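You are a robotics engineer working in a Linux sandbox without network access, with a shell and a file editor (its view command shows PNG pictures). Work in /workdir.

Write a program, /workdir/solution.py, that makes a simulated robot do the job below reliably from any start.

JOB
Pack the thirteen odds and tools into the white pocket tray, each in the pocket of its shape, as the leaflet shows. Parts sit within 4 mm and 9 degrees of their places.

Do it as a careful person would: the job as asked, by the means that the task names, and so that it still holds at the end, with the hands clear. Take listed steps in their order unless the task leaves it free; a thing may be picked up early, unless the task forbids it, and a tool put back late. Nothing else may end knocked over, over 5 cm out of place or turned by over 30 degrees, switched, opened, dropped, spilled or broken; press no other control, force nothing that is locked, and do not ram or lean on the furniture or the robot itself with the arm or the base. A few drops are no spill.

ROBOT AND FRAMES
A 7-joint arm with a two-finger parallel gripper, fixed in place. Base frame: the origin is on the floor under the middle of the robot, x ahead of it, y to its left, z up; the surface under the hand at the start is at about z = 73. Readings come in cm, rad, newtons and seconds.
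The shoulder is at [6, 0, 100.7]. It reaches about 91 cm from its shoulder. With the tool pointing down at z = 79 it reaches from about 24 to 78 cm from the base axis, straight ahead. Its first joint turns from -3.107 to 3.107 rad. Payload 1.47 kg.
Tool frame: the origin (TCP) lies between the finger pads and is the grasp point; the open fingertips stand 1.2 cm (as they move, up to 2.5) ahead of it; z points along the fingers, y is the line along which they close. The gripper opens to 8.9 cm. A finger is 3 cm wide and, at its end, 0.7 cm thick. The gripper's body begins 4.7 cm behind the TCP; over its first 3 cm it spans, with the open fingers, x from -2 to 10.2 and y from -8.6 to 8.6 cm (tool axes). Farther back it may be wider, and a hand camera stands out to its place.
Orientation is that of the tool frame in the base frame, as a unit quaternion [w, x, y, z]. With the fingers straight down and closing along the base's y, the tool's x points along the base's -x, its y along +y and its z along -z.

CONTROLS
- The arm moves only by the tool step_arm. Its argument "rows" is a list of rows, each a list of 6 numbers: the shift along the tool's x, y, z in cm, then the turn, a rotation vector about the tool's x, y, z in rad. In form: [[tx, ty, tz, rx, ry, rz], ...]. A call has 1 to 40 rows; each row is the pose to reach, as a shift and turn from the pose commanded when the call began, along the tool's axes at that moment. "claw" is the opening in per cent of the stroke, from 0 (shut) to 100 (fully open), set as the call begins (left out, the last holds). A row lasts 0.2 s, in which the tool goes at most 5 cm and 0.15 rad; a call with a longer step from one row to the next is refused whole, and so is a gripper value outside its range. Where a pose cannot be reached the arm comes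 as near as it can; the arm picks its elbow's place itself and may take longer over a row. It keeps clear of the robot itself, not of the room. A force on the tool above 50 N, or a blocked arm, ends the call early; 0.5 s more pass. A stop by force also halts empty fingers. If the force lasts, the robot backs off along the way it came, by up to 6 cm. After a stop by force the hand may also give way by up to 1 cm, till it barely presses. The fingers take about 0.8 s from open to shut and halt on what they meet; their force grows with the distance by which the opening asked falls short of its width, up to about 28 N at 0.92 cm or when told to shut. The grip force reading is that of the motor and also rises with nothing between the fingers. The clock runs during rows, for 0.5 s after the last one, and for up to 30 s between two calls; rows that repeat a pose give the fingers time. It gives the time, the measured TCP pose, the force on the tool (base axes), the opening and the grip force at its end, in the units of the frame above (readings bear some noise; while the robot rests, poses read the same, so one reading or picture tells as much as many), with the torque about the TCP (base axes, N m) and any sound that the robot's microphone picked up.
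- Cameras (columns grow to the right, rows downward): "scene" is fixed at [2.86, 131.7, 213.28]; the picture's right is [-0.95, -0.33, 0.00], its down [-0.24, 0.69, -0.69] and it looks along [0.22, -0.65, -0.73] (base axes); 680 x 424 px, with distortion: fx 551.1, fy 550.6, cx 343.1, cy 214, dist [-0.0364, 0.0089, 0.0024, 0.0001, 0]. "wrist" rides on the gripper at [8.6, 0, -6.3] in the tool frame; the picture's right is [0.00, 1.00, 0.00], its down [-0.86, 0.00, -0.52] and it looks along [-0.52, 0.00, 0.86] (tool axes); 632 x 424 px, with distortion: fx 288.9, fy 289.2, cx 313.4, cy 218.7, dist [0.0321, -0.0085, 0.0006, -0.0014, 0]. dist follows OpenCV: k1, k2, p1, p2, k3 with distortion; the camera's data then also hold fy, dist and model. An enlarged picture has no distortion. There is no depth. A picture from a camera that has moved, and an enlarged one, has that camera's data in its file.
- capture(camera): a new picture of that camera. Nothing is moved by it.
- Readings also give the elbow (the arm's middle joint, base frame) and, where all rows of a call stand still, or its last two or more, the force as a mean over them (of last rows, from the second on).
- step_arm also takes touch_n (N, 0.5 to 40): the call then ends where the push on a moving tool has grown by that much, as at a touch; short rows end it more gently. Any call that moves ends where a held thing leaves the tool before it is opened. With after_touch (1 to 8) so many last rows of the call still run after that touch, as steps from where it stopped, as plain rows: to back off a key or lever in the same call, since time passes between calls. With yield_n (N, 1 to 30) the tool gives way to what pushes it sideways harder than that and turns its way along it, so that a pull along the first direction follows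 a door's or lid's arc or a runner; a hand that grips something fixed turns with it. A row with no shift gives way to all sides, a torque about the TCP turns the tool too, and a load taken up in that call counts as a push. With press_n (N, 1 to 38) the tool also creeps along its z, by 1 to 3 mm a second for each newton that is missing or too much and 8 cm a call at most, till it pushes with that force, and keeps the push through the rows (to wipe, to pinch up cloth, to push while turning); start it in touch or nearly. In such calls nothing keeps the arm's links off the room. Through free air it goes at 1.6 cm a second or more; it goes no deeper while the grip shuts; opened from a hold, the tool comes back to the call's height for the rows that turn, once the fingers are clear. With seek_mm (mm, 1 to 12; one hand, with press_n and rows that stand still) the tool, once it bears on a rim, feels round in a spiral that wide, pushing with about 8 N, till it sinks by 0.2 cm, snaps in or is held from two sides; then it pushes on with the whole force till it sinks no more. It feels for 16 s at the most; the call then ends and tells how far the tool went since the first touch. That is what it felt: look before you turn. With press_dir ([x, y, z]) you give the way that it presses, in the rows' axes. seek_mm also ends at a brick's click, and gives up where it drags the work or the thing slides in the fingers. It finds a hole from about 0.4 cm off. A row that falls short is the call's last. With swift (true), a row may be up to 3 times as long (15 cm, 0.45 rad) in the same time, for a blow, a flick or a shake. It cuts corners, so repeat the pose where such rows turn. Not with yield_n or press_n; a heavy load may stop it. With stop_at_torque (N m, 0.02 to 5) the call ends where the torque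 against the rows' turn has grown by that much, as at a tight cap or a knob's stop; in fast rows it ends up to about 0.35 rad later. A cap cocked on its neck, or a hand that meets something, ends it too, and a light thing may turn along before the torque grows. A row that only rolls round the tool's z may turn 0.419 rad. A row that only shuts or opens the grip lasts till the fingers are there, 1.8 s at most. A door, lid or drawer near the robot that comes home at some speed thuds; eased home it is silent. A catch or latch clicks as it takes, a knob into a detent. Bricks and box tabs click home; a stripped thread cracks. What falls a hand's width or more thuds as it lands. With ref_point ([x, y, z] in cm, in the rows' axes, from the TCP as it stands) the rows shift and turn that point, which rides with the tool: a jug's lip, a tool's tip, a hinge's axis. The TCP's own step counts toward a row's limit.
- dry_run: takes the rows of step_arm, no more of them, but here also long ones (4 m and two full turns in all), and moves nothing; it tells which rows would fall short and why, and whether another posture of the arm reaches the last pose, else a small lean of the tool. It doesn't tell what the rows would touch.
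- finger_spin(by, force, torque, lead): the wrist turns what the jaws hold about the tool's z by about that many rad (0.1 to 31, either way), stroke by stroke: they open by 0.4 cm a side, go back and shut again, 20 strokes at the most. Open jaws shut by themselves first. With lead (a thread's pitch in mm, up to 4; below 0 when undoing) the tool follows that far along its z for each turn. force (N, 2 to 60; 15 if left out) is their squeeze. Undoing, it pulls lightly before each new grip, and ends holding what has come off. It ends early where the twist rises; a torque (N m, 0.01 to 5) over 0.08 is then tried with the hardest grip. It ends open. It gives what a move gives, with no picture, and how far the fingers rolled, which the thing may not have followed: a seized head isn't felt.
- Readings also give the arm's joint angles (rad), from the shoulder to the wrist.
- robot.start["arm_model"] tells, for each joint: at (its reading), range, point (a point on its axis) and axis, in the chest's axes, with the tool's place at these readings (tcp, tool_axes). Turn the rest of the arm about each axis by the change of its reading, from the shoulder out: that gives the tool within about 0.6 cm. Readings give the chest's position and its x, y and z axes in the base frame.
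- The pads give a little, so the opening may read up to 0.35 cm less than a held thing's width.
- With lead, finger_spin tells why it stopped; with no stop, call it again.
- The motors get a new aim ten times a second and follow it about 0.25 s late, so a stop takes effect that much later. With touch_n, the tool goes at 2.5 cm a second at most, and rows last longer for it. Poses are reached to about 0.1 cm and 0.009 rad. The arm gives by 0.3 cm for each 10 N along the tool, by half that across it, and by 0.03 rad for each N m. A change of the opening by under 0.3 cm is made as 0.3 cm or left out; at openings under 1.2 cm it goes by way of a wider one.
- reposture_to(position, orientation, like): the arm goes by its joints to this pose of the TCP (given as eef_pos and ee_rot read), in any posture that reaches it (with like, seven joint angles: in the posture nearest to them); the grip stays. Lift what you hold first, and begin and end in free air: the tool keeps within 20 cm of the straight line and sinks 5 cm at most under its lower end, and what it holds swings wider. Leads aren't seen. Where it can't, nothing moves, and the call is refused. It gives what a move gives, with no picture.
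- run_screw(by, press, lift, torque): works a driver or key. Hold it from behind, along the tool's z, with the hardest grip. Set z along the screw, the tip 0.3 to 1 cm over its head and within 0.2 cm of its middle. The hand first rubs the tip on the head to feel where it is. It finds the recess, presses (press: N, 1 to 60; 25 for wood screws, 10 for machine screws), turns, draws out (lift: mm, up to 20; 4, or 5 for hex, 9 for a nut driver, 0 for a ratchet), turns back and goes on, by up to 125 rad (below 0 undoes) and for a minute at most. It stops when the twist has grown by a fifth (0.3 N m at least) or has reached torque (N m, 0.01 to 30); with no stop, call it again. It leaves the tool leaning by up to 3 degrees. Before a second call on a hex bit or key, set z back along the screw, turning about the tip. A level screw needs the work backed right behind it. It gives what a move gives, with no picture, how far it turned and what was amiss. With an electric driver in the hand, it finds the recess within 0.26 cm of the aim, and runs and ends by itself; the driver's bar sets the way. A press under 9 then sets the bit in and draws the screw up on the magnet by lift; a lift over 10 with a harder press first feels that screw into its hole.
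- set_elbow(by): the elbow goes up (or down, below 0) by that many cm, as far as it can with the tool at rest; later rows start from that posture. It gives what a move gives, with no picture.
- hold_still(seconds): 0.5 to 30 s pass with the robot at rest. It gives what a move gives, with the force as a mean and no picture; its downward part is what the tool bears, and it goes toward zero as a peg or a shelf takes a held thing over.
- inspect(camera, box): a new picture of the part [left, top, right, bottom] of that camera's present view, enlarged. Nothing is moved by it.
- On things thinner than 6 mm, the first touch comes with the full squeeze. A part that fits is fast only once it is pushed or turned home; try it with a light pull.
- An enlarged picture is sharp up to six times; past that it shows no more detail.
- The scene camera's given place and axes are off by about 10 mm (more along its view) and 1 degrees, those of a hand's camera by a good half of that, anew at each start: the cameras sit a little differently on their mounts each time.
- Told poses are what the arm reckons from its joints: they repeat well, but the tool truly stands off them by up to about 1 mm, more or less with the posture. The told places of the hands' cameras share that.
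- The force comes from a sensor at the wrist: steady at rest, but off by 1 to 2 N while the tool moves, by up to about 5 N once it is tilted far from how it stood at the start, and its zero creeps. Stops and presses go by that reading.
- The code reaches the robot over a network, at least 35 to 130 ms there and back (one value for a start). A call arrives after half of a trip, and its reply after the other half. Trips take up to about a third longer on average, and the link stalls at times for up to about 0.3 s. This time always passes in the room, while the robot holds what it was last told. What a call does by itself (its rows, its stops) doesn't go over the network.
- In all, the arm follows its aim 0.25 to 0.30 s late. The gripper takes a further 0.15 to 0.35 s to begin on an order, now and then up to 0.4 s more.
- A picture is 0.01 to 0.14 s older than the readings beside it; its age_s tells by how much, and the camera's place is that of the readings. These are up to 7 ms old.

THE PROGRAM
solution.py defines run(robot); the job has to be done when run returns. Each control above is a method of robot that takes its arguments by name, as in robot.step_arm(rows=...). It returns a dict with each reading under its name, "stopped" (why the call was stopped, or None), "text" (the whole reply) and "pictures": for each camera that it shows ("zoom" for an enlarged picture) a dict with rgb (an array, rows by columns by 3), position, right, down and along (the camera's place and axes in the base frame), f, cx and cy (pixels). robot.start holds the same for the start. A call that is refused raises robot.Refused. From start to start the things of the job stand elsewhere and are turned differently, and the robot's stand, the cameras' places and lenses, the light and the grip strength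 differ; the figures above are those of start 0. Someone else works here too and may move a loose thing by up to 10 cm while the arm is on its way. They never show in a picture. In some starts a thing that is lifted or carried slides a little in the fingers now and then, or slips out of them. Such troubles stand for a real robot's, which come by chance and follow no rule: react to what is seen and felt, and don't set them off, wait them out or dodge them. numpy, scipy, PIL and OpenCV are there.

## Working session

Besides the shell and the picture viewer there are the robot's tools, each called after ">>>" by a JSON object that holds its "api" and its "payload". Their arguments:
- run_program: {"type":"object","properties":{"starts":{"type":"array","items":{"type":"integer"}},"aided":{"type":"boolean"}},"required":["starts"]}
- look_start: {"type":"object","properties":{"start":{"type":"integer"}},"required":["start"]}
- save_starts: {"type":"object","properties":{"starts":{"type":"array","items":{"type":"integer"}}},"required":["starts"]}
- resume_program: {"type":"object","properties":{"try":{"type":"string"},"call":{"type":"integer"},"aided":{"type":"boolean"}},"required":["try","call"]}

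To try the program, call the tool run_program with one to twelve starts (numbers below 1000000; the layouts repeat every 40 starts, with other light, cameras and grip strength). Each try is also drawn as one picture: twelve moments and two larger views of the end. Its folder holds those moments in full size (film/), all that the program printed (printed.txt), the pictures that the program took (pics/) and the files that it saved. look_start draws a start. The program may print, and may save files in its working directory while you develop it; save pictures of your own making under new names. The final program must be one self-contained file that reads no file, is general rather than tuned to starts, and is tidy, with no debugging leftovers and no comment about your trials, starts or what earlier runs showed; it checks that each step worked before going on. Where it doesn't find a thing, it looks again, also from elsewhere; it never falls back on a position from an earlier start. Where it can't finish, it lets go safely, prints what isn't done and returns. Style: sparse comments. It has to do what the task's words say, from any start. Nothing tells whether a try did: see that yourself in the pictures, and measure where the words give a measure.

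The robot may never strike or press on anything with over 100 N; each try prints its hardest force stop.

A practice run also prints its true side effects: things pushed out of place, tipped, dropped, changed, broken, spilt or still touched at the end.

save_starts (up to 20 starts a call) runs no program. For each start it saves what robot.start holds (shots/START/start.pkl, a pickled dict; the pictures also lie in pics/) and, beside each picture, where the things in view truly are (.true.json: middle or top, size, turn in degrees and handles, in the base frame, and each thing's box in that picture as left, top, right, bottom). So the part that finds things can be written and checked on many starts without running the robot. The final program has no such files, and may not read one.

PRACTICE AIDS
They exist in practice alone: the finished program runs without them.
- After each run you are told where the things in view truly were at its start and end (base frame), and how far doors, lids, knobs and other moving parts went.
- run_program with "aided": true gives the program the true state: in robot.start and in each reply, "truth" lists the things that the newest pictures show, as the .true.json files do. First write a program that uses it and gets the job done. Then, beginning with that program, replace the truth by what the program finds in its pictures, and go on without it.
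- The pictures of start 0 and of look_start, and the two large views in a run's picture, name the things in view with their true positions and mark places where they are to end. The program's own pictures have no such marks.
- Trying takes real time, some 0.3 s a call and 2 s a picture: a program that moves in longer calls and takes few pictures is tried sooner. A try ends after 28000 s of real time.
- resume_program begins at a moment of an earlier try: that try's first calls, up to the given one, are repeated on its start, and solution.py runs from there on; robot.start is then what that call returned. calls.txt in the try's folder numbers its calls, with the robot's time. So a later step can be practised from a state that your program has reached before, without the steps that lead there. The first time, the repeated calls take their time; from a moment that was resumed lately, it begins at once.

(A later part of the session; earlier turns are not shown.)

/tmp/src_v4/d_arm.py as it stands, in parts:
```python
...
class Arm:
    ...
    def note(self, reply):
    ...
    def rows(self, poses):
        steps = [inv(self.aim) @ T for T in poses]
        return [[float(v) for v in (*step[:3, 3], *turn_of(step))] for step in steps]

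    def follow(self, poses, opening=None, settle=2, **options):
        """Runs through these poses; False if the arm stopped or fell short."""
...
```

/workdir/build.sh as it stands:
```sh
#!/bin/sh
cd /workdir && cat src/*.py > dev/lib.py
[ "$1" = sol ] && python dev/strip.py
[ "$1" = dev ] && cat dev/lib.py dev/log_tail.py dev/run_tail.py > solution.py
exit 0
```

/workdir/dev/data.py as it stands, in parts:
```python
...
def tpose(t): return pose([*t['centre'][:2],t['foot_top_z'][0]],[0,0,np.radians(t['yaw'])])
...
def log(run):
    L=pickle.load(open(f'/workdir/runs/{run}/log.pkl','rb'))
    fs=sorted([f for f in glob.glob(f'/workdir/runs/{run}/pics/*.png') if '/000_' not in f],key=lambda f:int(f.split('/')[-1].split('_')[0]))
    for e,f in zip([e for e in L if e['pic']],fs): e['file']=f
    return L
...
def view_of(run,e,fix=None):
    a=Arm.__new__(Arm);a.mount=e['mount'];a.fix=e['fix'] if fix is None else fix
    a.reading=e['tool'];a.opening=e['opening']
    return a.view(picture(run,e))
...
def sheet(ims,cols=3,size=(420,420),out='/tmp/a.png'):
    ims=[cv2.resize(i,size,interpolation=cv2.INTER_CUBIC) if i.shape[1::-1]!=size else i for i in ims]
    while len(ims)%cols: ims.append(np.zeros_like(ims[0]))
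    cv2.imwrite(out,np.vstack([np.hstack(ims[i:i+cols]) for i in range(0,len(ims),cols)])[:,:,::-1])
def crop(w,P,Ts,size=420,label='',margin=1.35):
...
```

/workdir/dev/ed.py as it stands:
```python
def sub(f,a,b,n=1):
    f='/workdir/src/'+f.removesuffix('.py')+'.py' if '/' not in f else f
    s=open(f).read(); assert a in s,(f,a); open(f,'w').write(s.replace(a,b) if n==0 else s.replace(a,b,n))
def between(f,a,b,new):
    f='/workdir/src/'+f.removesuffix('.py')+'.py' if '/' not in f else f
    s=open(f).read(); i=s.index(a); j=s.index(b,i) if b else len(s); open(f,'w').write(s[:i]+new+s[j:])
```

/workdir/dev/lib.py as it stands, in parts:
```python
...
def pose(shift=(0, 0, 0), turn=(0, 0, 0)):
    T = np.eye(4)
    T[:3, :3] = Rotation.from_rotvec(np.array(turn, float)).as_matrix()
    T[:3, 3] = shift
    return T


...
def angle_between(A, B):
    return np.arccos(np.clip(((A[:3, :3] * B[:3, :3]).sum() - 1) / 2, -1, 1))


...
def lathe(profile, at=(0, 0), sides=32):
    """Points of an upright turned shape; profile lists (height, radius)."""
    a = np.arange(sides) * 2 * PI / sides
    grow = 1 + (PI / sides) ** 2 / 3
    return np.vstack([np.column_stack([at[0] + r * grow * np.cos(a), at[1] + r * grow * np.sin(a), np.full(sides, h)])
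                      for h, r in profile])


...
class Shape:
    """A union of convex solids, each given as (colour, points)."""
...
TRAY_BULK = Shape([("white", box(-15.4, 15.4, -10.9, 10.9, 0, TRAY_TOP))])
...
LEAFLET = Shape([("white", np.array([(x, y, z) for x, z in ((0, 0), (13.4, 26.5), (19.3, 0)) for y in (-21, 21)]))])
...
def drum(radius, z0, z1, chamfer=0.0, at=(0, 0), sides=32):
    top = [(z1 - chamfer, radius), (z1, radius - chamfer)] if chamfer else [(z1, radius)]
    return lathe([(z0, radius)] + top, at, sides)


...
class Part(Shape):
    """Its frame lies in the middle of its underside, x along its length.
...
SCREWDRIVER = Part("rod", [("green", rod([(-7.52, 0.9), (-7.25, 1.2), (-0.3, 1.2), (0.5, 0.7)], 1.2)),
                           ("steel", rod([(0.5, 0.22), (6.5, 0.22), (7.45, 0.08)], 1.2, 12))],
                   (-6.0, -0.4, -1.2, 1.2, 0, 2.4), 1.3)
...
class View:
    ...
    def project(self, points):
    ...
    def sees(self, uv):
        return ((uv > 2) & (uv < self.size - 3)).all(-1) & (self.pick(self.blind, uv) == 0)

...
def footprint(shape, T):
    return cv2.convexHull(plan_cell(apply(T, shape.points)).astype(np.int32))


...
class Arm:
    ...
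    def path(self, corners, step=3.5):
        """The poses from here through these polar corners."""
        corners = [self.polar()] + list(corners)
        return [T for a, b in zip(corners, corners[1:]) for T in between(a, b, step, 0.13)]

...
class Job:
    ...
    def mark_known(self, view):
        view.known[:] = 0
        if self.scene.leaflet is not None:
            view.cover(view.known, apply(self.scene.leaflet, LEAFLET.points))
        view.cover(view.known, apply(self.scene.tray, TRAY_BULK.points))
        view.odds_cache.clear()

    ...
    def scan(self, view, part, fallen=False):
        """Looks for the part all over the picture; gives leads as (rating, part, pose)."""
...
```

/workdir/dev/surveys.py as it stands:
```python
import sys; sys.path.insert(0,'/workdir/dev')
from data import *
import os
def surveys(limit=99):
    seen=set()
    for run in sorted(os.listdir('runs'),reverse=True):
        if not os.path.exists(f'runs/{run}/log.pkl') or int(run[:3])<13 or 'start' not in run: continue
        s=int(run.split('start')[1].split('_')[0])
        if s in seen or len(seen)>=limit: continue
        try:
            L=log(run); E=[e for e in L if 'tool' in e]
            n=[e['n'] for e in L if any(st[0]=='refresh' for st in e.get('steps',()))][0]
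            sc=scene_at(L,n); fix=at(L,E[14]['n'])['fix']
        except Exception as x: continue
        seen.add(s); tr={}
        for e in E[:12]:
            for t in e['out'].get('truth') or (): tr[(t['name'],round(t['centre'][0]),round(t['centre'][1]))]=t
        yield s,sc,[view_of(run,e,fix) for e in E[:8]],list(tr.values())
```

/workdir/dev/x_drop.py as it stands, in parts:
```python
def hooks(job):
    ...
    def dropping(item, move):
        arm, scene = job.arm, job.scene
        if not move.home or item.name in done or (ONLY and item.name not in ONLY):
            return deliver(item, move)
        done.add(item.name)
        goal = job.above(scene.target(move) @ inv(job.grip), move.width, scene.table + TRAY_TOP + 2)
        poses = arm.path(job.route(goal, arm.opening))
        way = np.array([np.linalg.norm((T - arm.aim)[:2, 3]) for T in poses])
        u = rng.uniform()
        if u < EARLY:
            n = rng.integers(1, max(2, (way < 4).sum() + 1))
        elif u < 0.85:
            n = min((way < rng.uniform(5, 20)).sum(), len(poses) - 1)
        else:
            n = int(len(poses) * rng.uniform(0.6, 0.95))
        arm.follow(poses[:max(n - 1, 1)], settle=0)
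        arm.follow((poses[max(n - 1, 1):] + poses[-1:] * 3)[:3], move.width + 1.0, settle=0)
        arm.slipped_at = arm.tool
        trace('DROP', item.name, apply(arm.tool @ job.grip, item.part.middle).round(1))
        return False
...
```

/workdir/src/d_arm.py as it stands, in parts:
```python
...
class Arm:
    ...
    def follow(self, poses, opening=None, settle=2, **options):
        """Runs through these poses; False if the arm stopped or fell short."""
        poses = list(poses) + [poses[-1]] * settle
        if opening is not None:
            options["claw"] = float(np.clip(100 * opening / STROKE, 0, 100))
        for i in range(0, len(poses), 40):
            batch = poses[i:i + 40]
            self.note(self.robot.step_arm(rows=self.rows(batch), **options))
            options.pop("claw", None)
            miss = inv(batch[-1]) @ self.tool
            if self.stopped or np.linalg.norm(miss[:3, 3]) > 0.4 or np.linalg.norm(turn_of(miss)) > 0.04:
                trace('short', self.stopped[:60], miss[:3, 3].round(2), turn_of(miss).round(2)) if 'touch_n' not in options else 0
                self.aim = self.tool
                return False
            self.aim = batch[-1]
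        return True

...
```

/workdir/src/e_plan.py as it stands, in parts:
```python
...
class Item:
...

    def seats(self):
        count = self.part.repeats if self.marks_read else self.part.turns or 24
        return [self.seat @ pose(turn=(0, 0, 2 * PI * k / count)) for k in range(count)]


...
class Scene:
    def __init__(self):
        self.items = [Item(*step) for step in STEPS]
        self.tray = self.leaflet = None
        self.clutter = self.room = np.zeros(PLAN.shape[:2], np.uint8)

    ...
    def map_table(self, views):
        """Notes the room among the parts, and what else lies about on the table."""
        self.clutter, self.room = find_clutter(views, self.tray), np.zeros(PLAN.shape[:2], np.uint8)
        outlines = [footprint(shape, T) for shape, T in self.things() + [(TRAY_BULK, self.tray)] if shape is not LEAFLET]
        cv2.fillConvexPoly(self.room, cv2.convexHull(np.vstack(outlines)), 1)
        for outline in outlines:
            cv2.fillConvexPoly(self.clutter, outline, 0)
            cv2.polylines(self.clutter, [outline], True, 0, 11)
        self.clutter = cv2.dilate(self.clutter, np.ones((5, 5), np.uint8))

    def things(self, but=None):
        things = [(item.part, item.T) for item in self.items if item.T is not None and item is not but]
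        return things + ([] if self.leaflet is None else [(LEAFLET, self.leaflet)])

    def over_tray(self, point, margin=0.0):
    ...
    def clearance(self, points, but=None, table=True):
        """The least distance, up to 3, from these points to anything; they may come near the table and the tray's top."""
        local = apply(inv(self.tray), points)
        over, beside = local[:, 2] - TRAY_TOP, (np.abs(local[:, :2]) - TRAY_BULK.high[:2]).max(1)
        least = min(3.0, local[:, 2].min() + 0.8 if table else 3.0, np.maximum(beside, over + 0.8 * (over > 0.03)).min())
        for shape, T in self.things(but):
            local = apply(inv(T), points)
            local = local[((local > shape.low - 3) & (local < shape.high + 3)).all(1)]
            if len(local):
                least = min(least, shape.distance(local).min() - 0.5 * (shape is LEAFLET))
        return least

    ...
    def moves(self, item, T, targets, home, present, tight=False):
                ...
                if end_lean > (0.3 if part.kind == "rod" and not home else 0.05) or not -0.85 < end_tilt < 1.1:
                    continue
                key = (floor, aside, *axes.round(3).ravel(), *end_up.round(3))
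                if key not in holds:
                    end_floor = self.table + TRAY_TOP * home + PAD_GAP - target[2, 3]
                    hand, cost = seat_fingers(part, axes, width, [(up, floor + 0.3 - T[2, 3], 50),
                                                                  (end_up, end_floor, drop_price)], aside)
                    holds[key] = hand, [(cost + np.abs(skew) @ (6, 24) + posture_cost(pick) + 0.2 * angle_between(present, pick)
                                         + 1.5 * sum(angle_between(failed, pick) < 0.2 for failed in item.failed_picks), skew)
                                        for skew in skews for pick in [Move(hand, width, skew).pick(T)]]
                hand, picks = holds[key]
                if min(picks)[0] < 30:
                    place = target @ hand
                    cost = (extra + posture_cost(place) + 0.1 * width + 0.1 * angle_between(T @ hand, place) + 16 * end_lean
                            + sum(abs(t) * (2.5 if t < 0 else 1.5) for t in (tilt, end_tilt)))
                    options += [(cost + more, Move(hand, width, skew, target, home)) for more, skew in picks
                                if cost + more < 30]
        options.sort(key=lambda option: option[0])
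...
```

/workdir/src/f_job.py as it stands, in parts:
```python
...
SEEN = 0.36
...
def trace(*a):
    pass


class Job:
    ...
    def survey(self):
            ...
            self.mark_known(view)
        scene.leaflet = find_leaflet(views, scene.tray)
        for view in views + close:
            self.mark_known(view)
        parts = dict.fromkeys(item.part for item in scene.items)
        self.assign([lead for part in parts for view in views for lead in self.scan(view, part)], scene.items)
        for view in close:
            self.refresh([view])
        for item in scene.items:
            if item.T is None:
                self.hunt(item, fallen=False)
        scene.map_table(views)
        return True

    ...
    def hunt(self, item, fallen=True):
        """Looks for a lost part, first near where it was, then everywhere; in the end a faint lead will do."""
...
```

View /tmp/a.png

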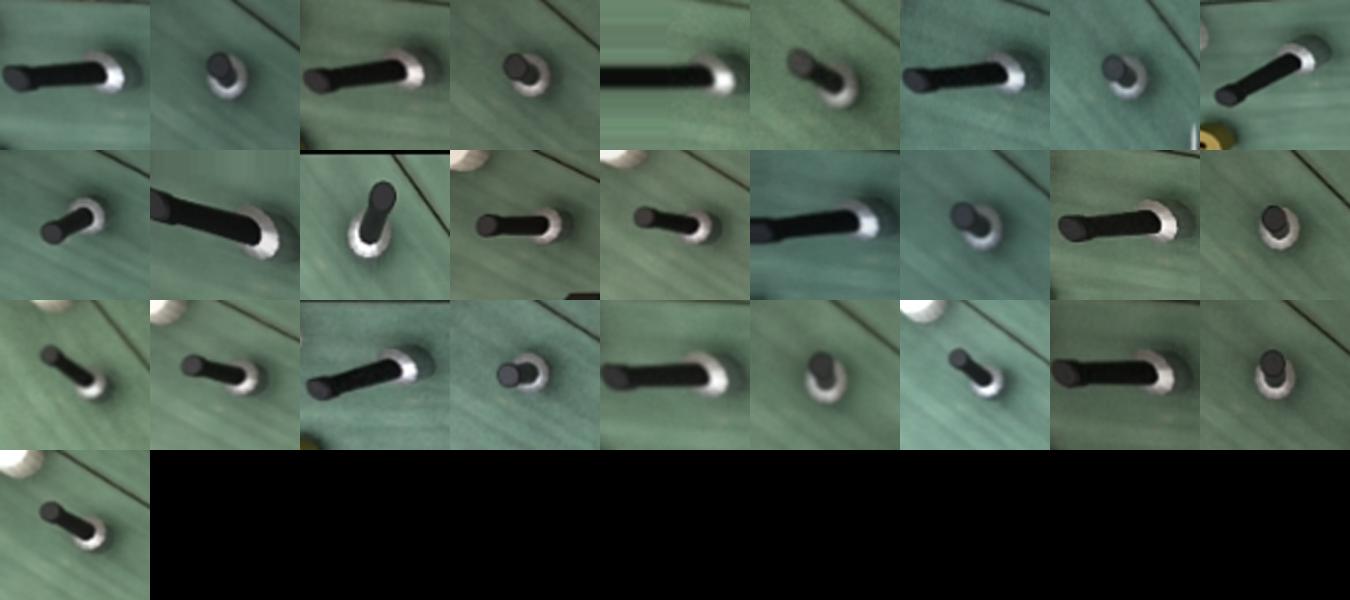

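```bash
cd /workdir; cat src/b_parts.py | cut -c1-170; sed -n 1,12p src/b_colours.py | cut -c1-150; grep -n "^class \|^def \|    def " src/a_geom.py src/b_models.py src/b_colours.py src/c_vision.py
```

```text
# ---------------------------------------------------------------- the parts

def block(length, width, z0, z1, bevel=0.0):
    return box(-length / 2, length / 2, -width / 2, width / 2, z0, z1, bevel)


def cut(points, z0, z1):
    return np.column_stack([points[:, :2], np.clip(points[:, 2], z0, z1)])


def drum(radius, z0, z1, chamfer=0.0, at=(0, 0), sides=32):
    top = [(z1 - chamfer, radius), (z1, radius - chamfer)] if chamfer else [(z1, radius)]
    return lathe([(z0, radius)] + top, at, sides)


def ring(radius, z, count, at=(0, 0), turn=0.0):
    a = np.arange(count) * 2 * PI / count + turn
    return np.column_stack([at[0] + radius * np.cos(a), at[1] + radius * np.sin(a), np.full(count, z)])


class Part(Shape):
    """Its frame lies in the middle of its underside, x along its length.

    kind: "rod" lies along x, "drum" stands along z, "block" has flat sides. body: the box that the fingers may take.
    marks: pairs of points that differ in colour, which tell how it is turned; they repeat so many times a turn.
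    inlay: where both ends have the same shape, points on the top's inlay and points beside it.
    """

    def __init__(self, kind, solids, body, depth, marks=None, repeats=0, inlay=None):
        super().__init__(solids)
        self.kind, self.depth, self.marks, self.repeats, self.inlay = kind, depth, marks, repeats, inlay
        self.body = np.array(body, float).reshape(3, 2)
        self.turns = {"drum": 0, "block": 2}[kind] if self.radius < 5 else 1
        self.axis = np.array({"rod": (1, 0, 0), "drum": UP, "block": (0, 0, 0)}[kind], float)
        points, normals, solid = self.skin(900)
        colour = self.colours[solid]
        share = np.sqrt(np.bincount(colour).astype(float) + 1e-9)
        keep = np.arange(len(points)) * 0.618034 % 1 < 260 / (share.sum() * share[colour])
        self.surface = points[keep], normals[keep], colour[keep]

    def resting(self, turn, place):
        """Its pose when turned so and set down on this place."""
        T = pose(turn=turn)
        return shifted(T, place - np.r_[apply(T, self.middle)[:2], apply(T, self.points)[:, 2].min()])

    def tumbles(self):
        """The ways that it can lie after a fall, as turns."""
        sides = ((PI / 2, 0, 0), (-PI / 2, 0, 0), (0, PI / 2, 0), (0, -PI / 2, 0), (PI, 0, 0))
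        return {0: sides[::4], 1: sides[:2] * (self.kind == "block"), 2: sides}[self.turns]

    def leanings(self):
        """The ways that it can lean on something."""
        return tuple(tuple(np.divide(turn, 2)) for turn in self.tumbles() if turn[0] != PI)

    def flipped(self, T):
        return T @ pose(self.middle, (PI, 0, 0)) @ pose(-self.middle)


SCREWDRIVER = Part("rod", [("green", rod([(-7.52, 0.9), (-7.25, 1.2), (-0.3, 1.2), (0.5, 0.7)], 1.2)),
                           ("steel", rod([(0.5, 0.22), (6.5, 0.22), (7.45, 0.08)], 1.2, 12))],
                   (-6.0, -0.4, -1.2, 1.2, 0, 2.4), 1.3)
BRUSH = Part("block", [("red", box(-6.38, 0.2, -0.8, 0.8, 0.3, 1.44, 0.3)),
                       ("red", box(-0.25, 1.1, -1.24, 1.24, 0.18, 1.58, 0.25)),
                       ("steel", box(0.8, 3.44, -1.3, 1.3, 0.14, 1.66, 0.05)),
                       ("black", box(3.44, 6.44, -1.2, 1.2, 0.17, 1.63))],
             (-0.2, 3.0, -1.3, 1.3, 0.1, 1.7), 0.8)
MARKER = Part("rod", [("white", rod([(-5.98, 0.76), (-5.8, 0.95), (2.23, 0.95)], 0.95)),
                      ("blue", rod([(-5.57, 0.965), (-4.58, 0.965)], 0.95)),
                      ("blue", rod([(2.23, 1.0), (5.9, 1.0), (6.03, 0.88)], 0.95))],
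              (-2.5, 2.5, -0.95, 0.95, 0, 1.9), 0.9)
FUSE_HOLDER = Part("block", [("white", block(5.6, 2.4, 0, 2.38, 0.12)), ("brick", block(3.2, 1.2, 2.38, 2.4))],
                   (-2.8, 2.8, -1.2, 1.2, 0, 2.4), 1.2, inlay=(block(2, 0.4, 2.4, 2.4), block(3, 1.8, 2.4, 2.4)))
TIMER = Part("drum", [("orange", lathe([(0, 2.37), (0.22, 2.59), (2.21, 2.59), (2.42, 2.38)])),
                      ("white", drum(2.24, 2.42, 2.44)), ("black", drum(0.78, 2.44, 3.1, 0.08, sides=24))],
             (-2.6, 2.6, -2.6, 2.6, 0, 2.3), 1.1,
             marks=(ring(1.8, 2.44, 12), ring(1.8, 2.44, 12, turn=PI / 12)), repeats=12)
BUZZER = Part("drum", [("black", drum(2.0, 0, 1.92)), ("steel", drum(1.65, 1.92, 2.15))],
              (-2, 2, -2, 2, 0, 1.9), 1.0, inlay=(ring(1.0, 2.15, 12), ring(1.85, 1.92, 12)))
CHARGER = Part("block", [("white", block(4.8, 3.6, 0, 2.8, 0.3)), ("black", block(1.3, 0.6, 2.8, 2.81))],
               (-2.4, 2.4, -1.8, 1.8, 0.2, 2.6), 1.2,
               marks=(box(-0.3, 0.3, 0.1, 0.15, 2.81, 2.81), box(-1.3, 1.3, -0.5, 0.5, 2.8, 2.8)), repeats=1,
               inlay=(block(0.6, 0.2, 2.8, 2.8), block(2.6, 1.6, 2.8, 2.8)))
TRANSFORMER = Part("block", [("iron", block(3.96, 2.96, 0, 3.14)), ("yellow", cut(block(2.56, 2.97, 2, 3.6, 0.38), 3.14, 4))],
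                   (-2, 2, -1.5, 1.5, 0, 3.0), 1.3)
BOTTLE = Part("block", [("wine", block(4.17, 2.17, 0, 5.02, 0.25)), ("gold", drum(0.8, 5.02, 6.8, 0.08, sides=24))],
              (-2.1, 2.1, -1.1, 1.1, 0.2, 4.8), 1.6)
BATTERY = Part("block", [("teal", cut(block(2.58, 1.68, 0, 4.54, 0.16), 0, 3.35)),
                         ("copper", cut(block(2.58, 1.68, 0, 4.54, 0.16), 3.35, 5)),
                         ("steel", drum(0.34, 4.54, 4.8, 0.05, (0.63, 0), 12)),
                         ("steel", drum(0.27, 4.54, 4.8, 0.05, (-0.63, 0), 12))],
               (-1.3, 1.3, -0.85, 0.85, 0.1, 4.4), 1.6,
               marks=(ring(0.3, 4.8, 12, (0.64, 0)), ring(0.55, 4.55, 12, (0.64, 0))), repeats=1)
CAPACITOR = Part("drum", [("navy", drum(1.24, 0, 4.18, 0.11)), ("steel", drum(0.93, 4.18, 4.2))],
                 (-1.25, 1.25, -1.25, 1.25, 0, 4.0), 1.6,
                 marks=[np.vstack([ring(r, z, 8, (x, 0)) for x in (-0.5, 0.5) for z in (4.22, 4.3, 4.38)])
                        for r in (0.06, 0.28)], repeats=2, inlay=(ring(0.6, 4.2, 12), ring(1.08, 4.18, 12)))
MOTOR = Part("drum", [("black", drum(1.6, 0, 0.7)), ("can", drum(1.6, 0.7, 3.77, 0.14)),
                      ("can", drum(0.15, 3.77, 4.69, sides=8)), ("gold", drum(0.44, 4.69, 5.25, 0.05, sides=12))],
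             (-1.6, 1.6, -1.6, 1.6, 0, 3.6), 1.6)

# The leaflet's steps: name, part, and its pocket's x, y and turn on the tray.
STEPS = [("screwdriver", SCREWDRIVER, -5.96, -8.2, 0), ("brush", BRUSH, 7, -4, 0), ("marker", MARKER, -7.5, -4, 0),
         ("fuse holder", FUSE_HOLDER, 9.5, -8.2, 0), ("timer", TIMER, -10.8, 1.2, 0), ("buzzer", BUZZER, -3.5, 1.2, 0),
         ("charger", CHARGER, 4, 1.2, 0), ("transformer", TRANSFORMER, 11.2, 1.2, 0), ("bottle", BOTTLE, -11, 7.4, 0),
         ("battery", BATTERY, -5.2, 7.4, PI / 2), ("first capacitor", CAPACITOR, 0, 7.4, 0),
         ("second capacitor", CAPACITOR, 5.2, 7.4, 0), ("motor", MOTOR, 11.2, 7.4, 0)]


# ---------------------------------------------------------------- colours

# How each material looks on faces that point sideways, and on those that point up.
SWATCHES = {
    "green": ("0e120e 0d1a0f 163a1c 2b4b2f 256230", "286b35 3c8b4a 4fa25d 63af6d 7bc27f"),
    "steel": ("414b41 404b4a 6d5a52 676d6a", "596156 8a8984 8b9098 d2d3d2"),
    "black": ("090a08 0d110e 0e1110 211f1c 222a23", "1c1d1d 232a24 33312f 425776 727473"),
    "red": ("5c1117 4f2a27 652325 a9242f", "dc2f40 df3947 d84851"),
    "white": ("3f463e 4b4d40 6c6f62 8e9595 a1a294", "e9e5d3 ece9e0 e8edee"),
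    "blue": ("12254b 202f40 1b3d84 2a426f", "22438a 2c59b6 4168bc 556fb7"),
src/a_geom.py:20:def pose(shift=(0, 0, 0), turn=(0, 0, 0)):
src/a_geom.py:27:def frame(x, y, z, origin):
src/a_geom.py:35:def inv(T):
src/a_geom.py:42:def apply(T, points):
src/a_geom.py:46:def shifted(T, by):
src/a_geom.py:52:def upright(T, z):
src/a_geom.py:56:def turn_of(T):
src/a_geom.py:60:def angle_between(A, B):
src/a_geom.py:64:def unit(v):
src/a_geom.py:68:def wrap(angle, period=2 * PI):
src/a_geom.py:72:def heading(v):
src/a_geom.py:76:def box(x0, x1, y0, y1, z0, z1, bevel=0.0):
src/a_geom.py:87:def lathe(profile, at=(0, 0), sides=32):
src/a_geom.py:95:def rod(profile, height, sides=24):
src/a_geom.py:100:class Shape:
src/a_geom.py:103:    def __init__(self, solids):
src/a_geom.py:127:    def distance(self, points):
src/a_geom.py:132:    def cast(self, origin, rays, grow=0.0):
src/a_geom.py:143:    def skin(self, count):
src/a_geom.py:155:    def outline(self, eye, focal, count):
src/b_models.py:8:def rectangle(x, y, length, width):
src/b_models.py:12:def circle(x, y, diameter):
src/b_models.py:16:def stepped(y, x0, x1, x2, first, second):
src/b_models.py:21:class Tray:
src/b_models.py:32:    def __init__(self):
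src/b_models.py:43:    def outline(self, *_):
src/b_models.py:46:    def rims(self, T):
src/b_colours.py:28:def colour_place(rgb):
src/b_colours.py:35:def colour_cell(rgb):
src/b_colours.py:39:def blur_cells(share, width=(0.7, 0.7, 0.7)):
src/b_colours.py:43:def likelihood(swatches):
src/c_vision.py:5:class View:
src/c_vision.py:8:    def __init__(self, picture, fix=None):
src/c_vision.py:23:    def eye(self):
src/c_vision.py:26:    def project(self, points):
src/c_vision.py:37:    def on_level(self, pixels, z):
src/c_vision.py:44:    def pick(self, image, uv):
src/c_vision.py:49:    def sees(self, uv):
src/c_vision.py:52:    def sample(self, uv, image=None):
src/c_vision.py:57:    def cover(self, mask, points):
src/c_vision.py:61:    def without(self, loops):
src/c_vision.py:69:    def against(self, ground):
src/c_vision.py:75:    def odds(self, colour, lit=0.5):
src/c_vision.py:89:def hidden(eye, points, things, grow=0.1):
src/c_vision.py:101:def find_edges(view, uv, normal, reach, colours=None):
src/c_vision.py:133:class Fit:
src/c_vision.py:136:    def __init__(self, T, support=0.0, seen=0):
src/c_vision.py:141:def match_outline(view, model, T, reach, things):
src/c_vision.py:158:def fit_pose(views, model, prior, spread, reach, things=(), base=None):
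src/c_vision.py:170:    def placed(x):
src/c_vision.py:173:    def misses(x):
```

```bash
cd /workdir; cat src/b_models.py | cut -c1-150
```

```text
# ---------------------------------------------------------------- the tray and the leaflet

TRAY_TOP = 2.2


def rectangle(x, y, length, width):
    return np.array([(-1, -1), (1, -1), (1, 1), (-1, 1)]) * (length / 2, width / 2) + (x, y)


def circle(x, y, diameter):
    return lathe([(0, diameter / 2)], (x, y), 40)[:, :2]


def stepped(y, x0, x1, x2, first, second):
    side = np.array([(x0, -first), (x1, -first), (x1, -second), (x2, -second)]) * (1, 0.5)
    return np.vstack([side, side[::-1] * (1, -1)]) + (0, y)


class Tray:
    """The edges of the tray's top face; its frame lies on the table, x along the rows."""

    middle, axis = np.array([0, 0, TRAY_TOP]), np.zeros(3)
    rings = [rectangle(0, 0, 30, 21)[::-1],
             stepped(-8.2, -13.625, -5.375, 1.625, 2.65, 1.05), rectangle(9.5, -8.2, 5.85, 2.65),
             rectangle(-7.5, -4, 12.25, 2.25), stepped(-4, 0.375, 6.475, 13.625, 1.85, 2.85),
             circle(-10.8, 1.2, 5.45), circle(-3.5, 1.2, 4.25), rectangle(4, 1.2, 5.05, 3.85),
             rectangle(11.2, 1.2, 4.25, 3.25), rectangle(-11, 7.4, 4.45, 2.45), rectangle(-5.2, 7.4, 1.95, 2.85),
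             circle(0, 7.4, 2.75), circle(5.2, 7.4, 2.75), circle(11.2, 7.4, 3.45)]

    def __init__(self):
        points, across = [], []
        for k, ring in enumerate(self.rings):
            for a, b in zip(ring, np.roll(ring, -1, 0)):
                length = np.linalg.norm(b - a)
                count = 1 if len(ring) > 8 else int(length / (0.4 if k else 0.9))
                for t in (np.arange(count) + 1) / (count + 1):
                    points.append([*(a + t * (b - a)), TRAY_TOP])
                    across.append([(b - a)[1] / length, (a - b)[0] / length, 0])
        self.points, self.across = np.array(points), np.array(across)

    def outline(self, *_):
        return self.points, self.across, None

    def rims(self, T):
        return [apply(T, np.column_stack([ring, np.full(len(ring), TRAY_TOP)])) for ring in self.rings]


TRAY = Tray()
TRAY_BULK = Shape([("white", box(-15.4, 15.4, -10.9, 10.9, 0, TRAY_TOP))])

# The leaflet and its stand; the frame lies in the middle of the sheet's foot, x toward its back.
LEAFLET = Shape([("white", np.array([(x, y, z) for x, z in ((0, 0), (13.4, 26.5), (19.3, 0)) for y in (-21, 21)]))])
```

```bash
cd /workdir; cat > /tmp/t.py <<'E'
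import sys; sys.path.insert(0,'/workdir/dev')
from surveys import *
AERIAL = Part("drum", [("steel", lathe([(0, 1.15), (1.0, 1.15), (1.6, 0.7)])), ("black", drum(0.58, 1.6, 7, 0.1, sides=20))], (0,)*6, 0)
ims=[]
for s,sc,views,tr in surveys():
    c=np.array([t for t in tr if t['name']=='stub aerial'][0]['centre'])
    j=Job.__new__(Job); j.scene=sc
    for v in views: j.mark_known(v)
    leads=sorted([l for v in views for l in j.scan(v,AERIAL)],key=lambda l:-l[0])
    print(s,[(round(r,2),round(np.linalg.norm(T[:2,3]-c[:2]),1)) for r,_,T in leads[:4]],flush=True)
    V=[v for v in views if v.sees(v.project(c[None]))[0]]
    ims.append(crop(V[0],AERIAL,[pose((*c[:2],73))],200))
sheet(ims,6,(200,200))
E
python /tmp/t.py | sed 's/np.float64//g'
```

```text
36 [((0.49), (0.0)), ((0.47), (0.2)), ((0.15), (63.9)), ((0.13), (68.7))]
31 [((0.67), (0.2)), ((0.47), (0.3)), ((0.18), (73.2)), ((0.16), (37.0))]
28 [((0.48), (0.2)), ((0.39), (0.5)), ((0.2), (75.9)), ((0.19), (36.5))]
19 [((0.37), (0.6)), ((0.17), (26.2)), ((0.12), (20.5)), ((0.12), (23.0))]
2 [((0.66), (0.2)), ((0.55), (0.4)), ((0.14), (48.7)), ((0.11), (57.1))]
16 [((0.58), (0.3)), ((0.27), (0.4)), ((0.22), (38.8)), ((0.13), (77.3))]
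9 [((0.6), (0.1)), ((0.05), (51.3))]
21 [((0.53), (0.1)), ((0.14), (80.8)), ((0.13), (81.7)), ((0.05), (53.4))]
17 [((0.44), (0.4)), ((0.26), (37.7)), ((0.09), (85.3)), ((0.07), (51.9))]
3 [((0.73), (0.1)), ((0.53), (0.1)), ((0.23), (36.3)), ((0.17), (54.6))]
0 [((0.46), (0.2)), ((0.14), (36.8)), ((0.12), (37.1)), ((0.08), (40.5))]
7 [((0.61), (0.1)), ((0.29), (27.4)), ((0.14), (80.2)), ((0.13), (45.1))]
26 [((0.51), (0.3)), ((0.27), (0.5)), ((0.18), (22.9)), ((0.16), (35.9))]
23 [((0.59), (0.2)), ((0.5), (0.1)), ((0.16), (71.2)), ((0.13), (56.8))]
6 [((0.53), (0.1)), ((0.21), (55.1)), ((0.19), (46.1)), ((0.17), (44.2))]
5 [((0.61), (0.3)), ((0.54), (0.1)), ((0.17), (37.2)), ((0.12), (62.8))]
15 [((0.62), (0.0)), ((0.19), (28.9)), ((0.15), (49.0)), ((0.14), (52.2))]
```

View /tmp/a.png

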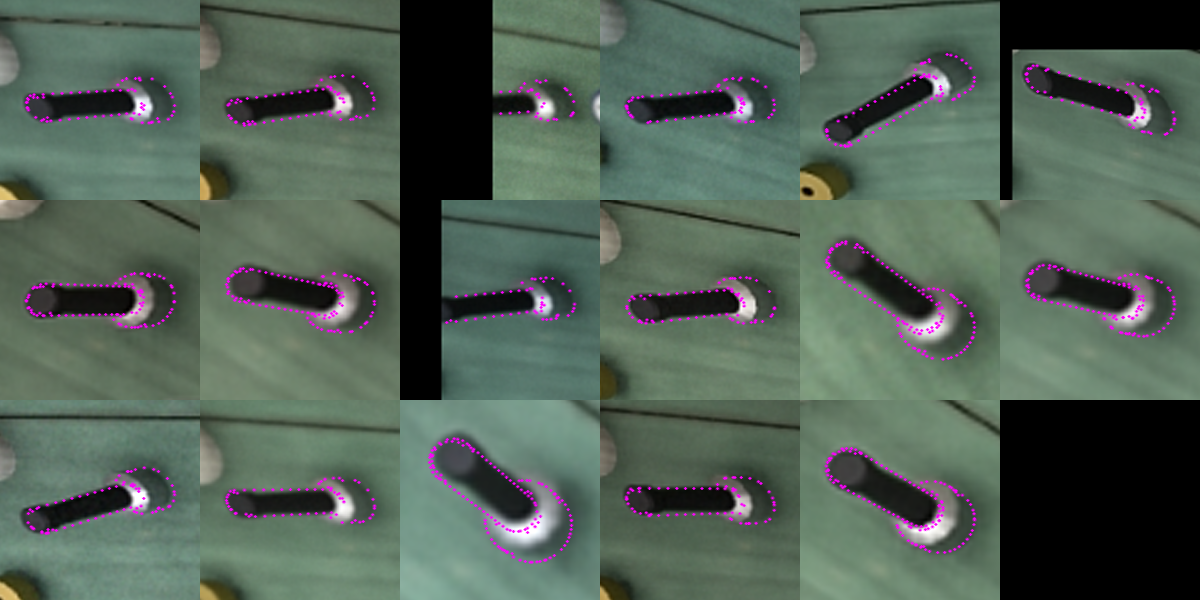

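```bash
cd /workdir; cp -r src /tmp/src_v5; cat > /tmp/e.py <<'E'
import sys; sys.path.insert(0,'/workdir/dev')
from ed import *
sub('src/b_parts.py','''
# The leaflet's steps''','''
# The stub aerial is no part of the job, but stands high and is easily knocked over.
AERIAL = Part("drum", [("steel", lathe([(0, 1.15), (1.0, 1.15), (1.6, 0.7)])), ("black", drum(0.6, 1.6, 7, 0.1, sides=20))],
              (0,) * 6, 0)
AERIAL_BULK = Shape([("black", drum(1.3, 0, 7, sides=12))])

# The leaflet's steps''')
sub('src/e_plan.py','self.tray = self.leaflet = None','self.tray = self.leaflet = self.aerial = None')
sub('src/e_plan.py','''        outlines = [footprint(shape, T) for shape, T in self.things() + [(TRAY_BULK, self.tray)] if shape is not LEAFLET]
''','''        outlines = [footprint(shape, T) for shape, T in self.things() if isinstance(shape, Part)]
        outlines.append(footprint(TRAY_BULK, self.tray))
''')
sub('src/e_plan.py','''        things = [(item.part, item.T) for item in self.items if item.T is not None and item is not but]
        return things + ([] if self.leaflet is None else [(LEAFLET, self.leaflet)])
''','''        things = [(item.part, item.T) for item in self.items if item is not but]
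        things += [(LEAFLET, self.leaflet), (AERIAL_BULK, self.aerial)]
        return [(shape, T) for shape, T in things if T is not None]
''')
sub('src/e_plan.py','0.5 * (shape is LEAFLET))','0.5 * (not isinstance(shape, Part)))')
sub('src/e_plan.py','''                                         + 1.5 * sum(angle_between(failed, pick) < 0.2 for failed in item.failed_picks), skew)
''','''                                         + 3 * item.failures(pick), skew)
''')
sub('src/e_plan.py','''    def seats(self):
''','''    def failures(self, pick):
        return sum(angle_between(failed, pick) < 0.3 and np.linalg.norm((failed - pick)[:3, 3]) < 4
                   for failed in self.failed_picks)

    def seats(self):
''')
sub('src/f_job.py','''        for item in scene.items:
            if item.T is None:
                self.hunt(item, fallen=False)
''','''        rating, _, T = max((lead for view in views for lead in self.scan(view, AERIAL)),
                           key=lambda lead: lead[0], default=(0, None, None))
        scene.aerial = T if rating > SEEN - 0.04 else None
        trace('aerial', round(rating, 2), T is not None and T[:3, 3].round(1))
        for item in scene.items:
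            if item.T is None:
                self.hunt(item, fallen=False)
''')
sub('src/d_arm.py','''            self.note(self.robot.step_arm(rows=self.rows(batch), **options))
''','''            try:
                self.note(self.robot.step_arm(rows=self.rows(batch), **options))
            except self.robot.Refused:
                trace('REFUSED')
                return False
''')
sub('dev/x_drop.py','''        arm.follow(poses[:max(n - 1, 1)], settle=0)
''','''        arm.follow(poses[:max(n - 1, 1)], settle=0)
        if arm.stopped:
            return False
''')
E
python /tmp/e.py; ./build.sh; sed -n 85,193p src/c_vision.py
```

```text
            self.odds_cache[colour, lit] = np.clip(table, -3, 3).astype(np.float32)[self.odds_cache["cells"]]
        return self.odds_cache[colour, lit]


def hidden(eye, points, things, grow=0.1):
    """Which points lie behind one of these (shape, pose) pairs."""
    out = np.zeros(len(points), bool)
    rays = points - eye
    for shape, T in things:
        to_middle = apply(T, shape.middle) - eye
        near = np.linalg.norm(np.cross(unit(rays), to_middle), axis=1) < shape.radius + grow
        if near.any():
            out[near] |= shape.cast(apply(inv(T), eye), rays[near] @ T[:3, :3], grow)[0] < 1
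    return out


def find_edges(view, uv, normal, reach, colours=None):
    """Looks along each normal for an edge: between the given colours, or else from dark to bright."""
    s = np.arange(-np.ceil(reach) - 2, np.ceil(reach) + 2.1, 0.5)
    line = uv[:, None] + s[:, None] * normal[:, None]
    rgb = view.sample(line)
    step = rgb[:, 4:] - rgb[:, :-4]
    level = (rgb[:, 4:] + rgb[:, :-4]).mean(2) / 2
    size = np.maximum(step.min(2), 0) * 1.7 if colours is None else np.linalg.norm(step, axis=2)
    strength = size / np.sqrt(level + 30) * 11
    worth = np.log(np.minimum(strength, 70) + 1e-3) - 0.5 * (s[2:-2] / (0.7 * reach)) ** 2
    fits = np.zeros_like(size)
    if colours is None:
        bright = rgb.min(2)
        fits = -6 * np.maximum(0, 0.9 - bright[:, 4:] / (bright[:, len(s) // 2:].max(1, keepdims=True) + 1))
    else:
        for own, sign in ((0, -1), (1, 1)):
            for colour in set(colours[own]) - {-1}:
                rows = colours[own] == colour
                inner, outer = (view.pick(view.odds(colour), line[rows, 2:-2] + k * sign * normal[rows, None])
                                for k in (2.0, -2.5))
                fits[rows] += 0.35 * np.minimum(inner, 1) + 0.25 * np.clip(inner - outer, -2, 3)
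    worth += fits
    worth[:, 1:-1][(size[:, 1:-1] < size[:, 2:]) | (size[:, 1:-1] < size[:, :-2])] = -99
    k = worth[:, 1:-1].argmax(1) + 1
    i = np.arange(len(k))
    a, b, c = size[i, k - 1], size[i, k], size[i, k + 1]
    offset = s[k + 2] + 0.25 * np.clip((a - c) / np.minimum(a - 2 * b + c, -1e-6), -1, 1)
    found = uv + offset[:, None] * normal
    weight = np.clip((strength[i, k] - 7) / 18, 0, 1) * np.clip(1 + fits[i, k], 0, 1) * (worth[i, k] > -50)
    return found, weight * view.sees(found)


class Fit:
    """A pose, the share of its visible outline that the pictures bear out, and how many points of it show."""

    def __init__(self, T, support=0.0, seen=0):
        self.T, self.support, self.seen = T, support, seen
        self.rating = self.visible = 0.0


def match_outline(view, model, T, reach, things):
    """The model's visible outline points, each with its normal in the picture, the edge found there and its trust."""
    local, across, colours = model.outline(apply(inv(T), view.eye), view.f, 420)
    points = apply(T, local)
    uv = view.project(points)
    keep = view.sees(uv)
    keep[keep] = ~hidden(view.eye, points[keep], things)
    if keep.sum() < 8:
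        return None
    points, uv, across = points[keep], uv[keep], across[keep] @ T[:3, :3].T
    normal = unit(view.project(points + 0.02 * across) - uv)
    if colours is None:
        along = unit(view.project(points + 0.02 * np.cross(across, T[:3, 2])) - uv)
        normal = unit(normal - along * (normal * along).sum(1, keepdims=True))
    return local[keep], normal, *find_edges(view, uv, normal, reach, None if colours is None else colours[:, keep])


def fit_pose(views, model, prior, spread, reach, things=(), base=None):
    """Moves a model onto the edges in these pictures. spread: the shifts and turns to expect, in the frame base."""
    middle = apply(prior, model.middle)
    base = pose(middle) if base is None else base
    spin = np.r_[0, 0, 0, base[:3, :3].T @ prior[:3, :3] @ model.axis]
    firm = np.diag(1 / np.array(spread, float) ** 2) + 1e5 * np.outer(spin, spin)
    scales = np.array([view.f / np.linalg.norm(middle - view.eye) for view in views])
    finest = np.maximum(1.6, 0.035 * scales)
    widest = np.maximum(reach * scales, finest)
    count = 2 + int(np.log(widest / finest).max() / 0.4)
    x = np.zeros(6)

    def placed(x):
        return base @ pose(x[:3], x[3:]) @ inv(base) @ prior

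    def misses(x):
        return np.concatenate([((views[k].project(apply(placed(x), local)) - found) * normal).sum(1)
                               for k, (local, normal, found, _) in matches.items()])

    for reaches in [*np.geomspace(widest, finest, count), finest]:
        matches = {k: match for k, view in enumerate(views)
                   if (match := match_outline(view, model, placed(x), reaches[k], things))}
        if not matches:
            return Fit(placed(x))
        source = np.concatenate([np.full(len(match[0]), k) for k, match in matches.items()])
        trust = np.concatenate([match[3] for match in matches.values()])
        miss = misses(x)
        slope = np.column_stack([(misses(x + d) - miss) / 1e-4 for d in np.eye(6) * 1e-4])
        noise = (np.maximum(0.5, 0.02 * scales[source]) * np.maximum(1, np.sqrt(np.bincount(source) / 60))[source])
        step = np.zeros(6)
        for _ in range(4):
            weight = trust / (1 + ((miss + slope @ step) / (0.35 * reaches[source])) ** 2) ** 2 / noise ** 2
            step = -np.linalg.solve(slope.T @ (slope * weight[:, None]) + firm, slope.T @ (weight * miss) + firm @ x)
        x = x + step
    close = np.exp(-0.5 * (misses(x) / (0.55 * finest[source])) ** 2)
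    return Fit(placed(x), float((np.minimum(1, 2 * trust) * close).mean()), len(source))
```

```bash
cd /workdir; awk '$1>=105 && $1<=410' runs/023_start19/trace.txt | grep -v "^[0-9]* \(dry\|line\|held\)" | cut -c1-120 | head -50; cat > /tmp/t.py <<'E'
import sys; sys.path.insert(0,'/workdir/dev')
from data import *
run='023_start19'
L=log(run); ims=[]
for e in L:
    if 118<e['n']<402 and 'tool' in e:
        t=[t for t in e['out'].get('truth') or () if 'screwdriver' in t['name']]
        if t:
            w=view_of(run,e); T=tpose(t[0]); d=np.linalg.norm(w.eye-T[:3,3])
            if d<34: ims.append(crop(w,SCREWDRIVER,[T],300,(e['n'],round(d)),1.1)); print(e['n'],t[0]['centre'],t[0]['yaw'],t[0].get('tilt')) if len(ims)<3 else 0
sheet(ims[:6]+ims[-4:],5,(300,300))
E
python /tmp/t.py
```

```text
108 lowered 0.42 True to seat -0.1 [-0.01  0.07]
112 move screwdriver False 2.5 (0, 0) [ 0.67 46.59 76.27  0.25 -0.03  1.45] [ 0.66 47.85 75.95  0.2  -0.15  0.94]
115 sight screwdriver (0.67, 0.76, 1.0, array([ 0.01, -0.05, -0.07]))
115 roll [ 0.56 -0.01  0.51]
117 drag screwdriver [-1.8 -1.1  0. ]
119 short  [-0.01 -0.11  0.68] [0. 0. 0.]
163 found screwdriver 0.25 [ 57.1 -55.6  74.1] [0. 0. 1.]
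164 move screwdriver True 10.5 (0, 0) [-0.86 77.44 76.46 -0.38 -0.32 -0.87] [ 0.17 30.63 77.36  0.5  -0.07  1.43]
167 sight screwdriver (0.05, 0.2, 0.99, array([-0.11,  0.07,  0.  ]))
210 found screwdriver 0.29 [43.3 25.6 74.1] [-0.  0.  1.]
211 move screwdriver True 3.9 (0, 0) [ 0.67 45.19 76.25 -0.   -0.   -1.6 ] [ 0.18 30.67 77.14 -0.    0.   -1.72]
214 sight screwdriver (0.13, 0.3, 0.99, array([-0.04,  0.28, -0.  ]))
257 found screwdriver 0.48 [43.2 26.  74.1] [ 0. -0.  1.]
258 move screwdriver True 3.9 (0, 0) [ 0.68 45.52 76.26 -0.   -0.   -1.66] [ 0.18 30.63 77.14  0.   -0.   -1.72]
261 sight screwdriver (0.33, 0.52, 0.99, array([-0.11,  0.02,  0.02]))
347 found screwdriver 0.27 [43.3 25.4 74.1] [-0. -0.  1.]
348 move screwdriver True 3.9 (0, 0) [ 0.67 45.09 76.25  0.    0.   -1.6 ] [ 0.18 30.65 77.14 -0.    0.   -1.72]
351 sight screwdriver (0.13, 0.28, 1.0, array([-0.03,  0.51,  0.  ]))
394 found screwdriver 0.56 [43.2 25.9 74.1] [-0. -0.  1.]
395 move screwdriver True 3.9 (0, 0) [ 0.68 45.56 76.27 -0.   -0.   -1.68] [ 0.18 30.67 77.14 -0.    0.   -1.72]
398 sight screwdriver (0.48, 0.55, 0.99, array([-0.13,  0.12,  0.02]))
398 roll [0.62 0.36 0.26]
400 sight screwdriver (0.47, 0.55, 0.95, array([0.26, 0.03, 0.07]))
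402 down True [-0.01 -0.07  0.04]
403 gripped 2.57 2.4
404 in hand 0.38 166 [ 0.04 -0.1   0.01] [ 0.002  0.001 -0.003]
214 [43.2, 25.9, 74.3] -59.0 135
261 [43.2, 25.9, 74.3] -59.0 135
```

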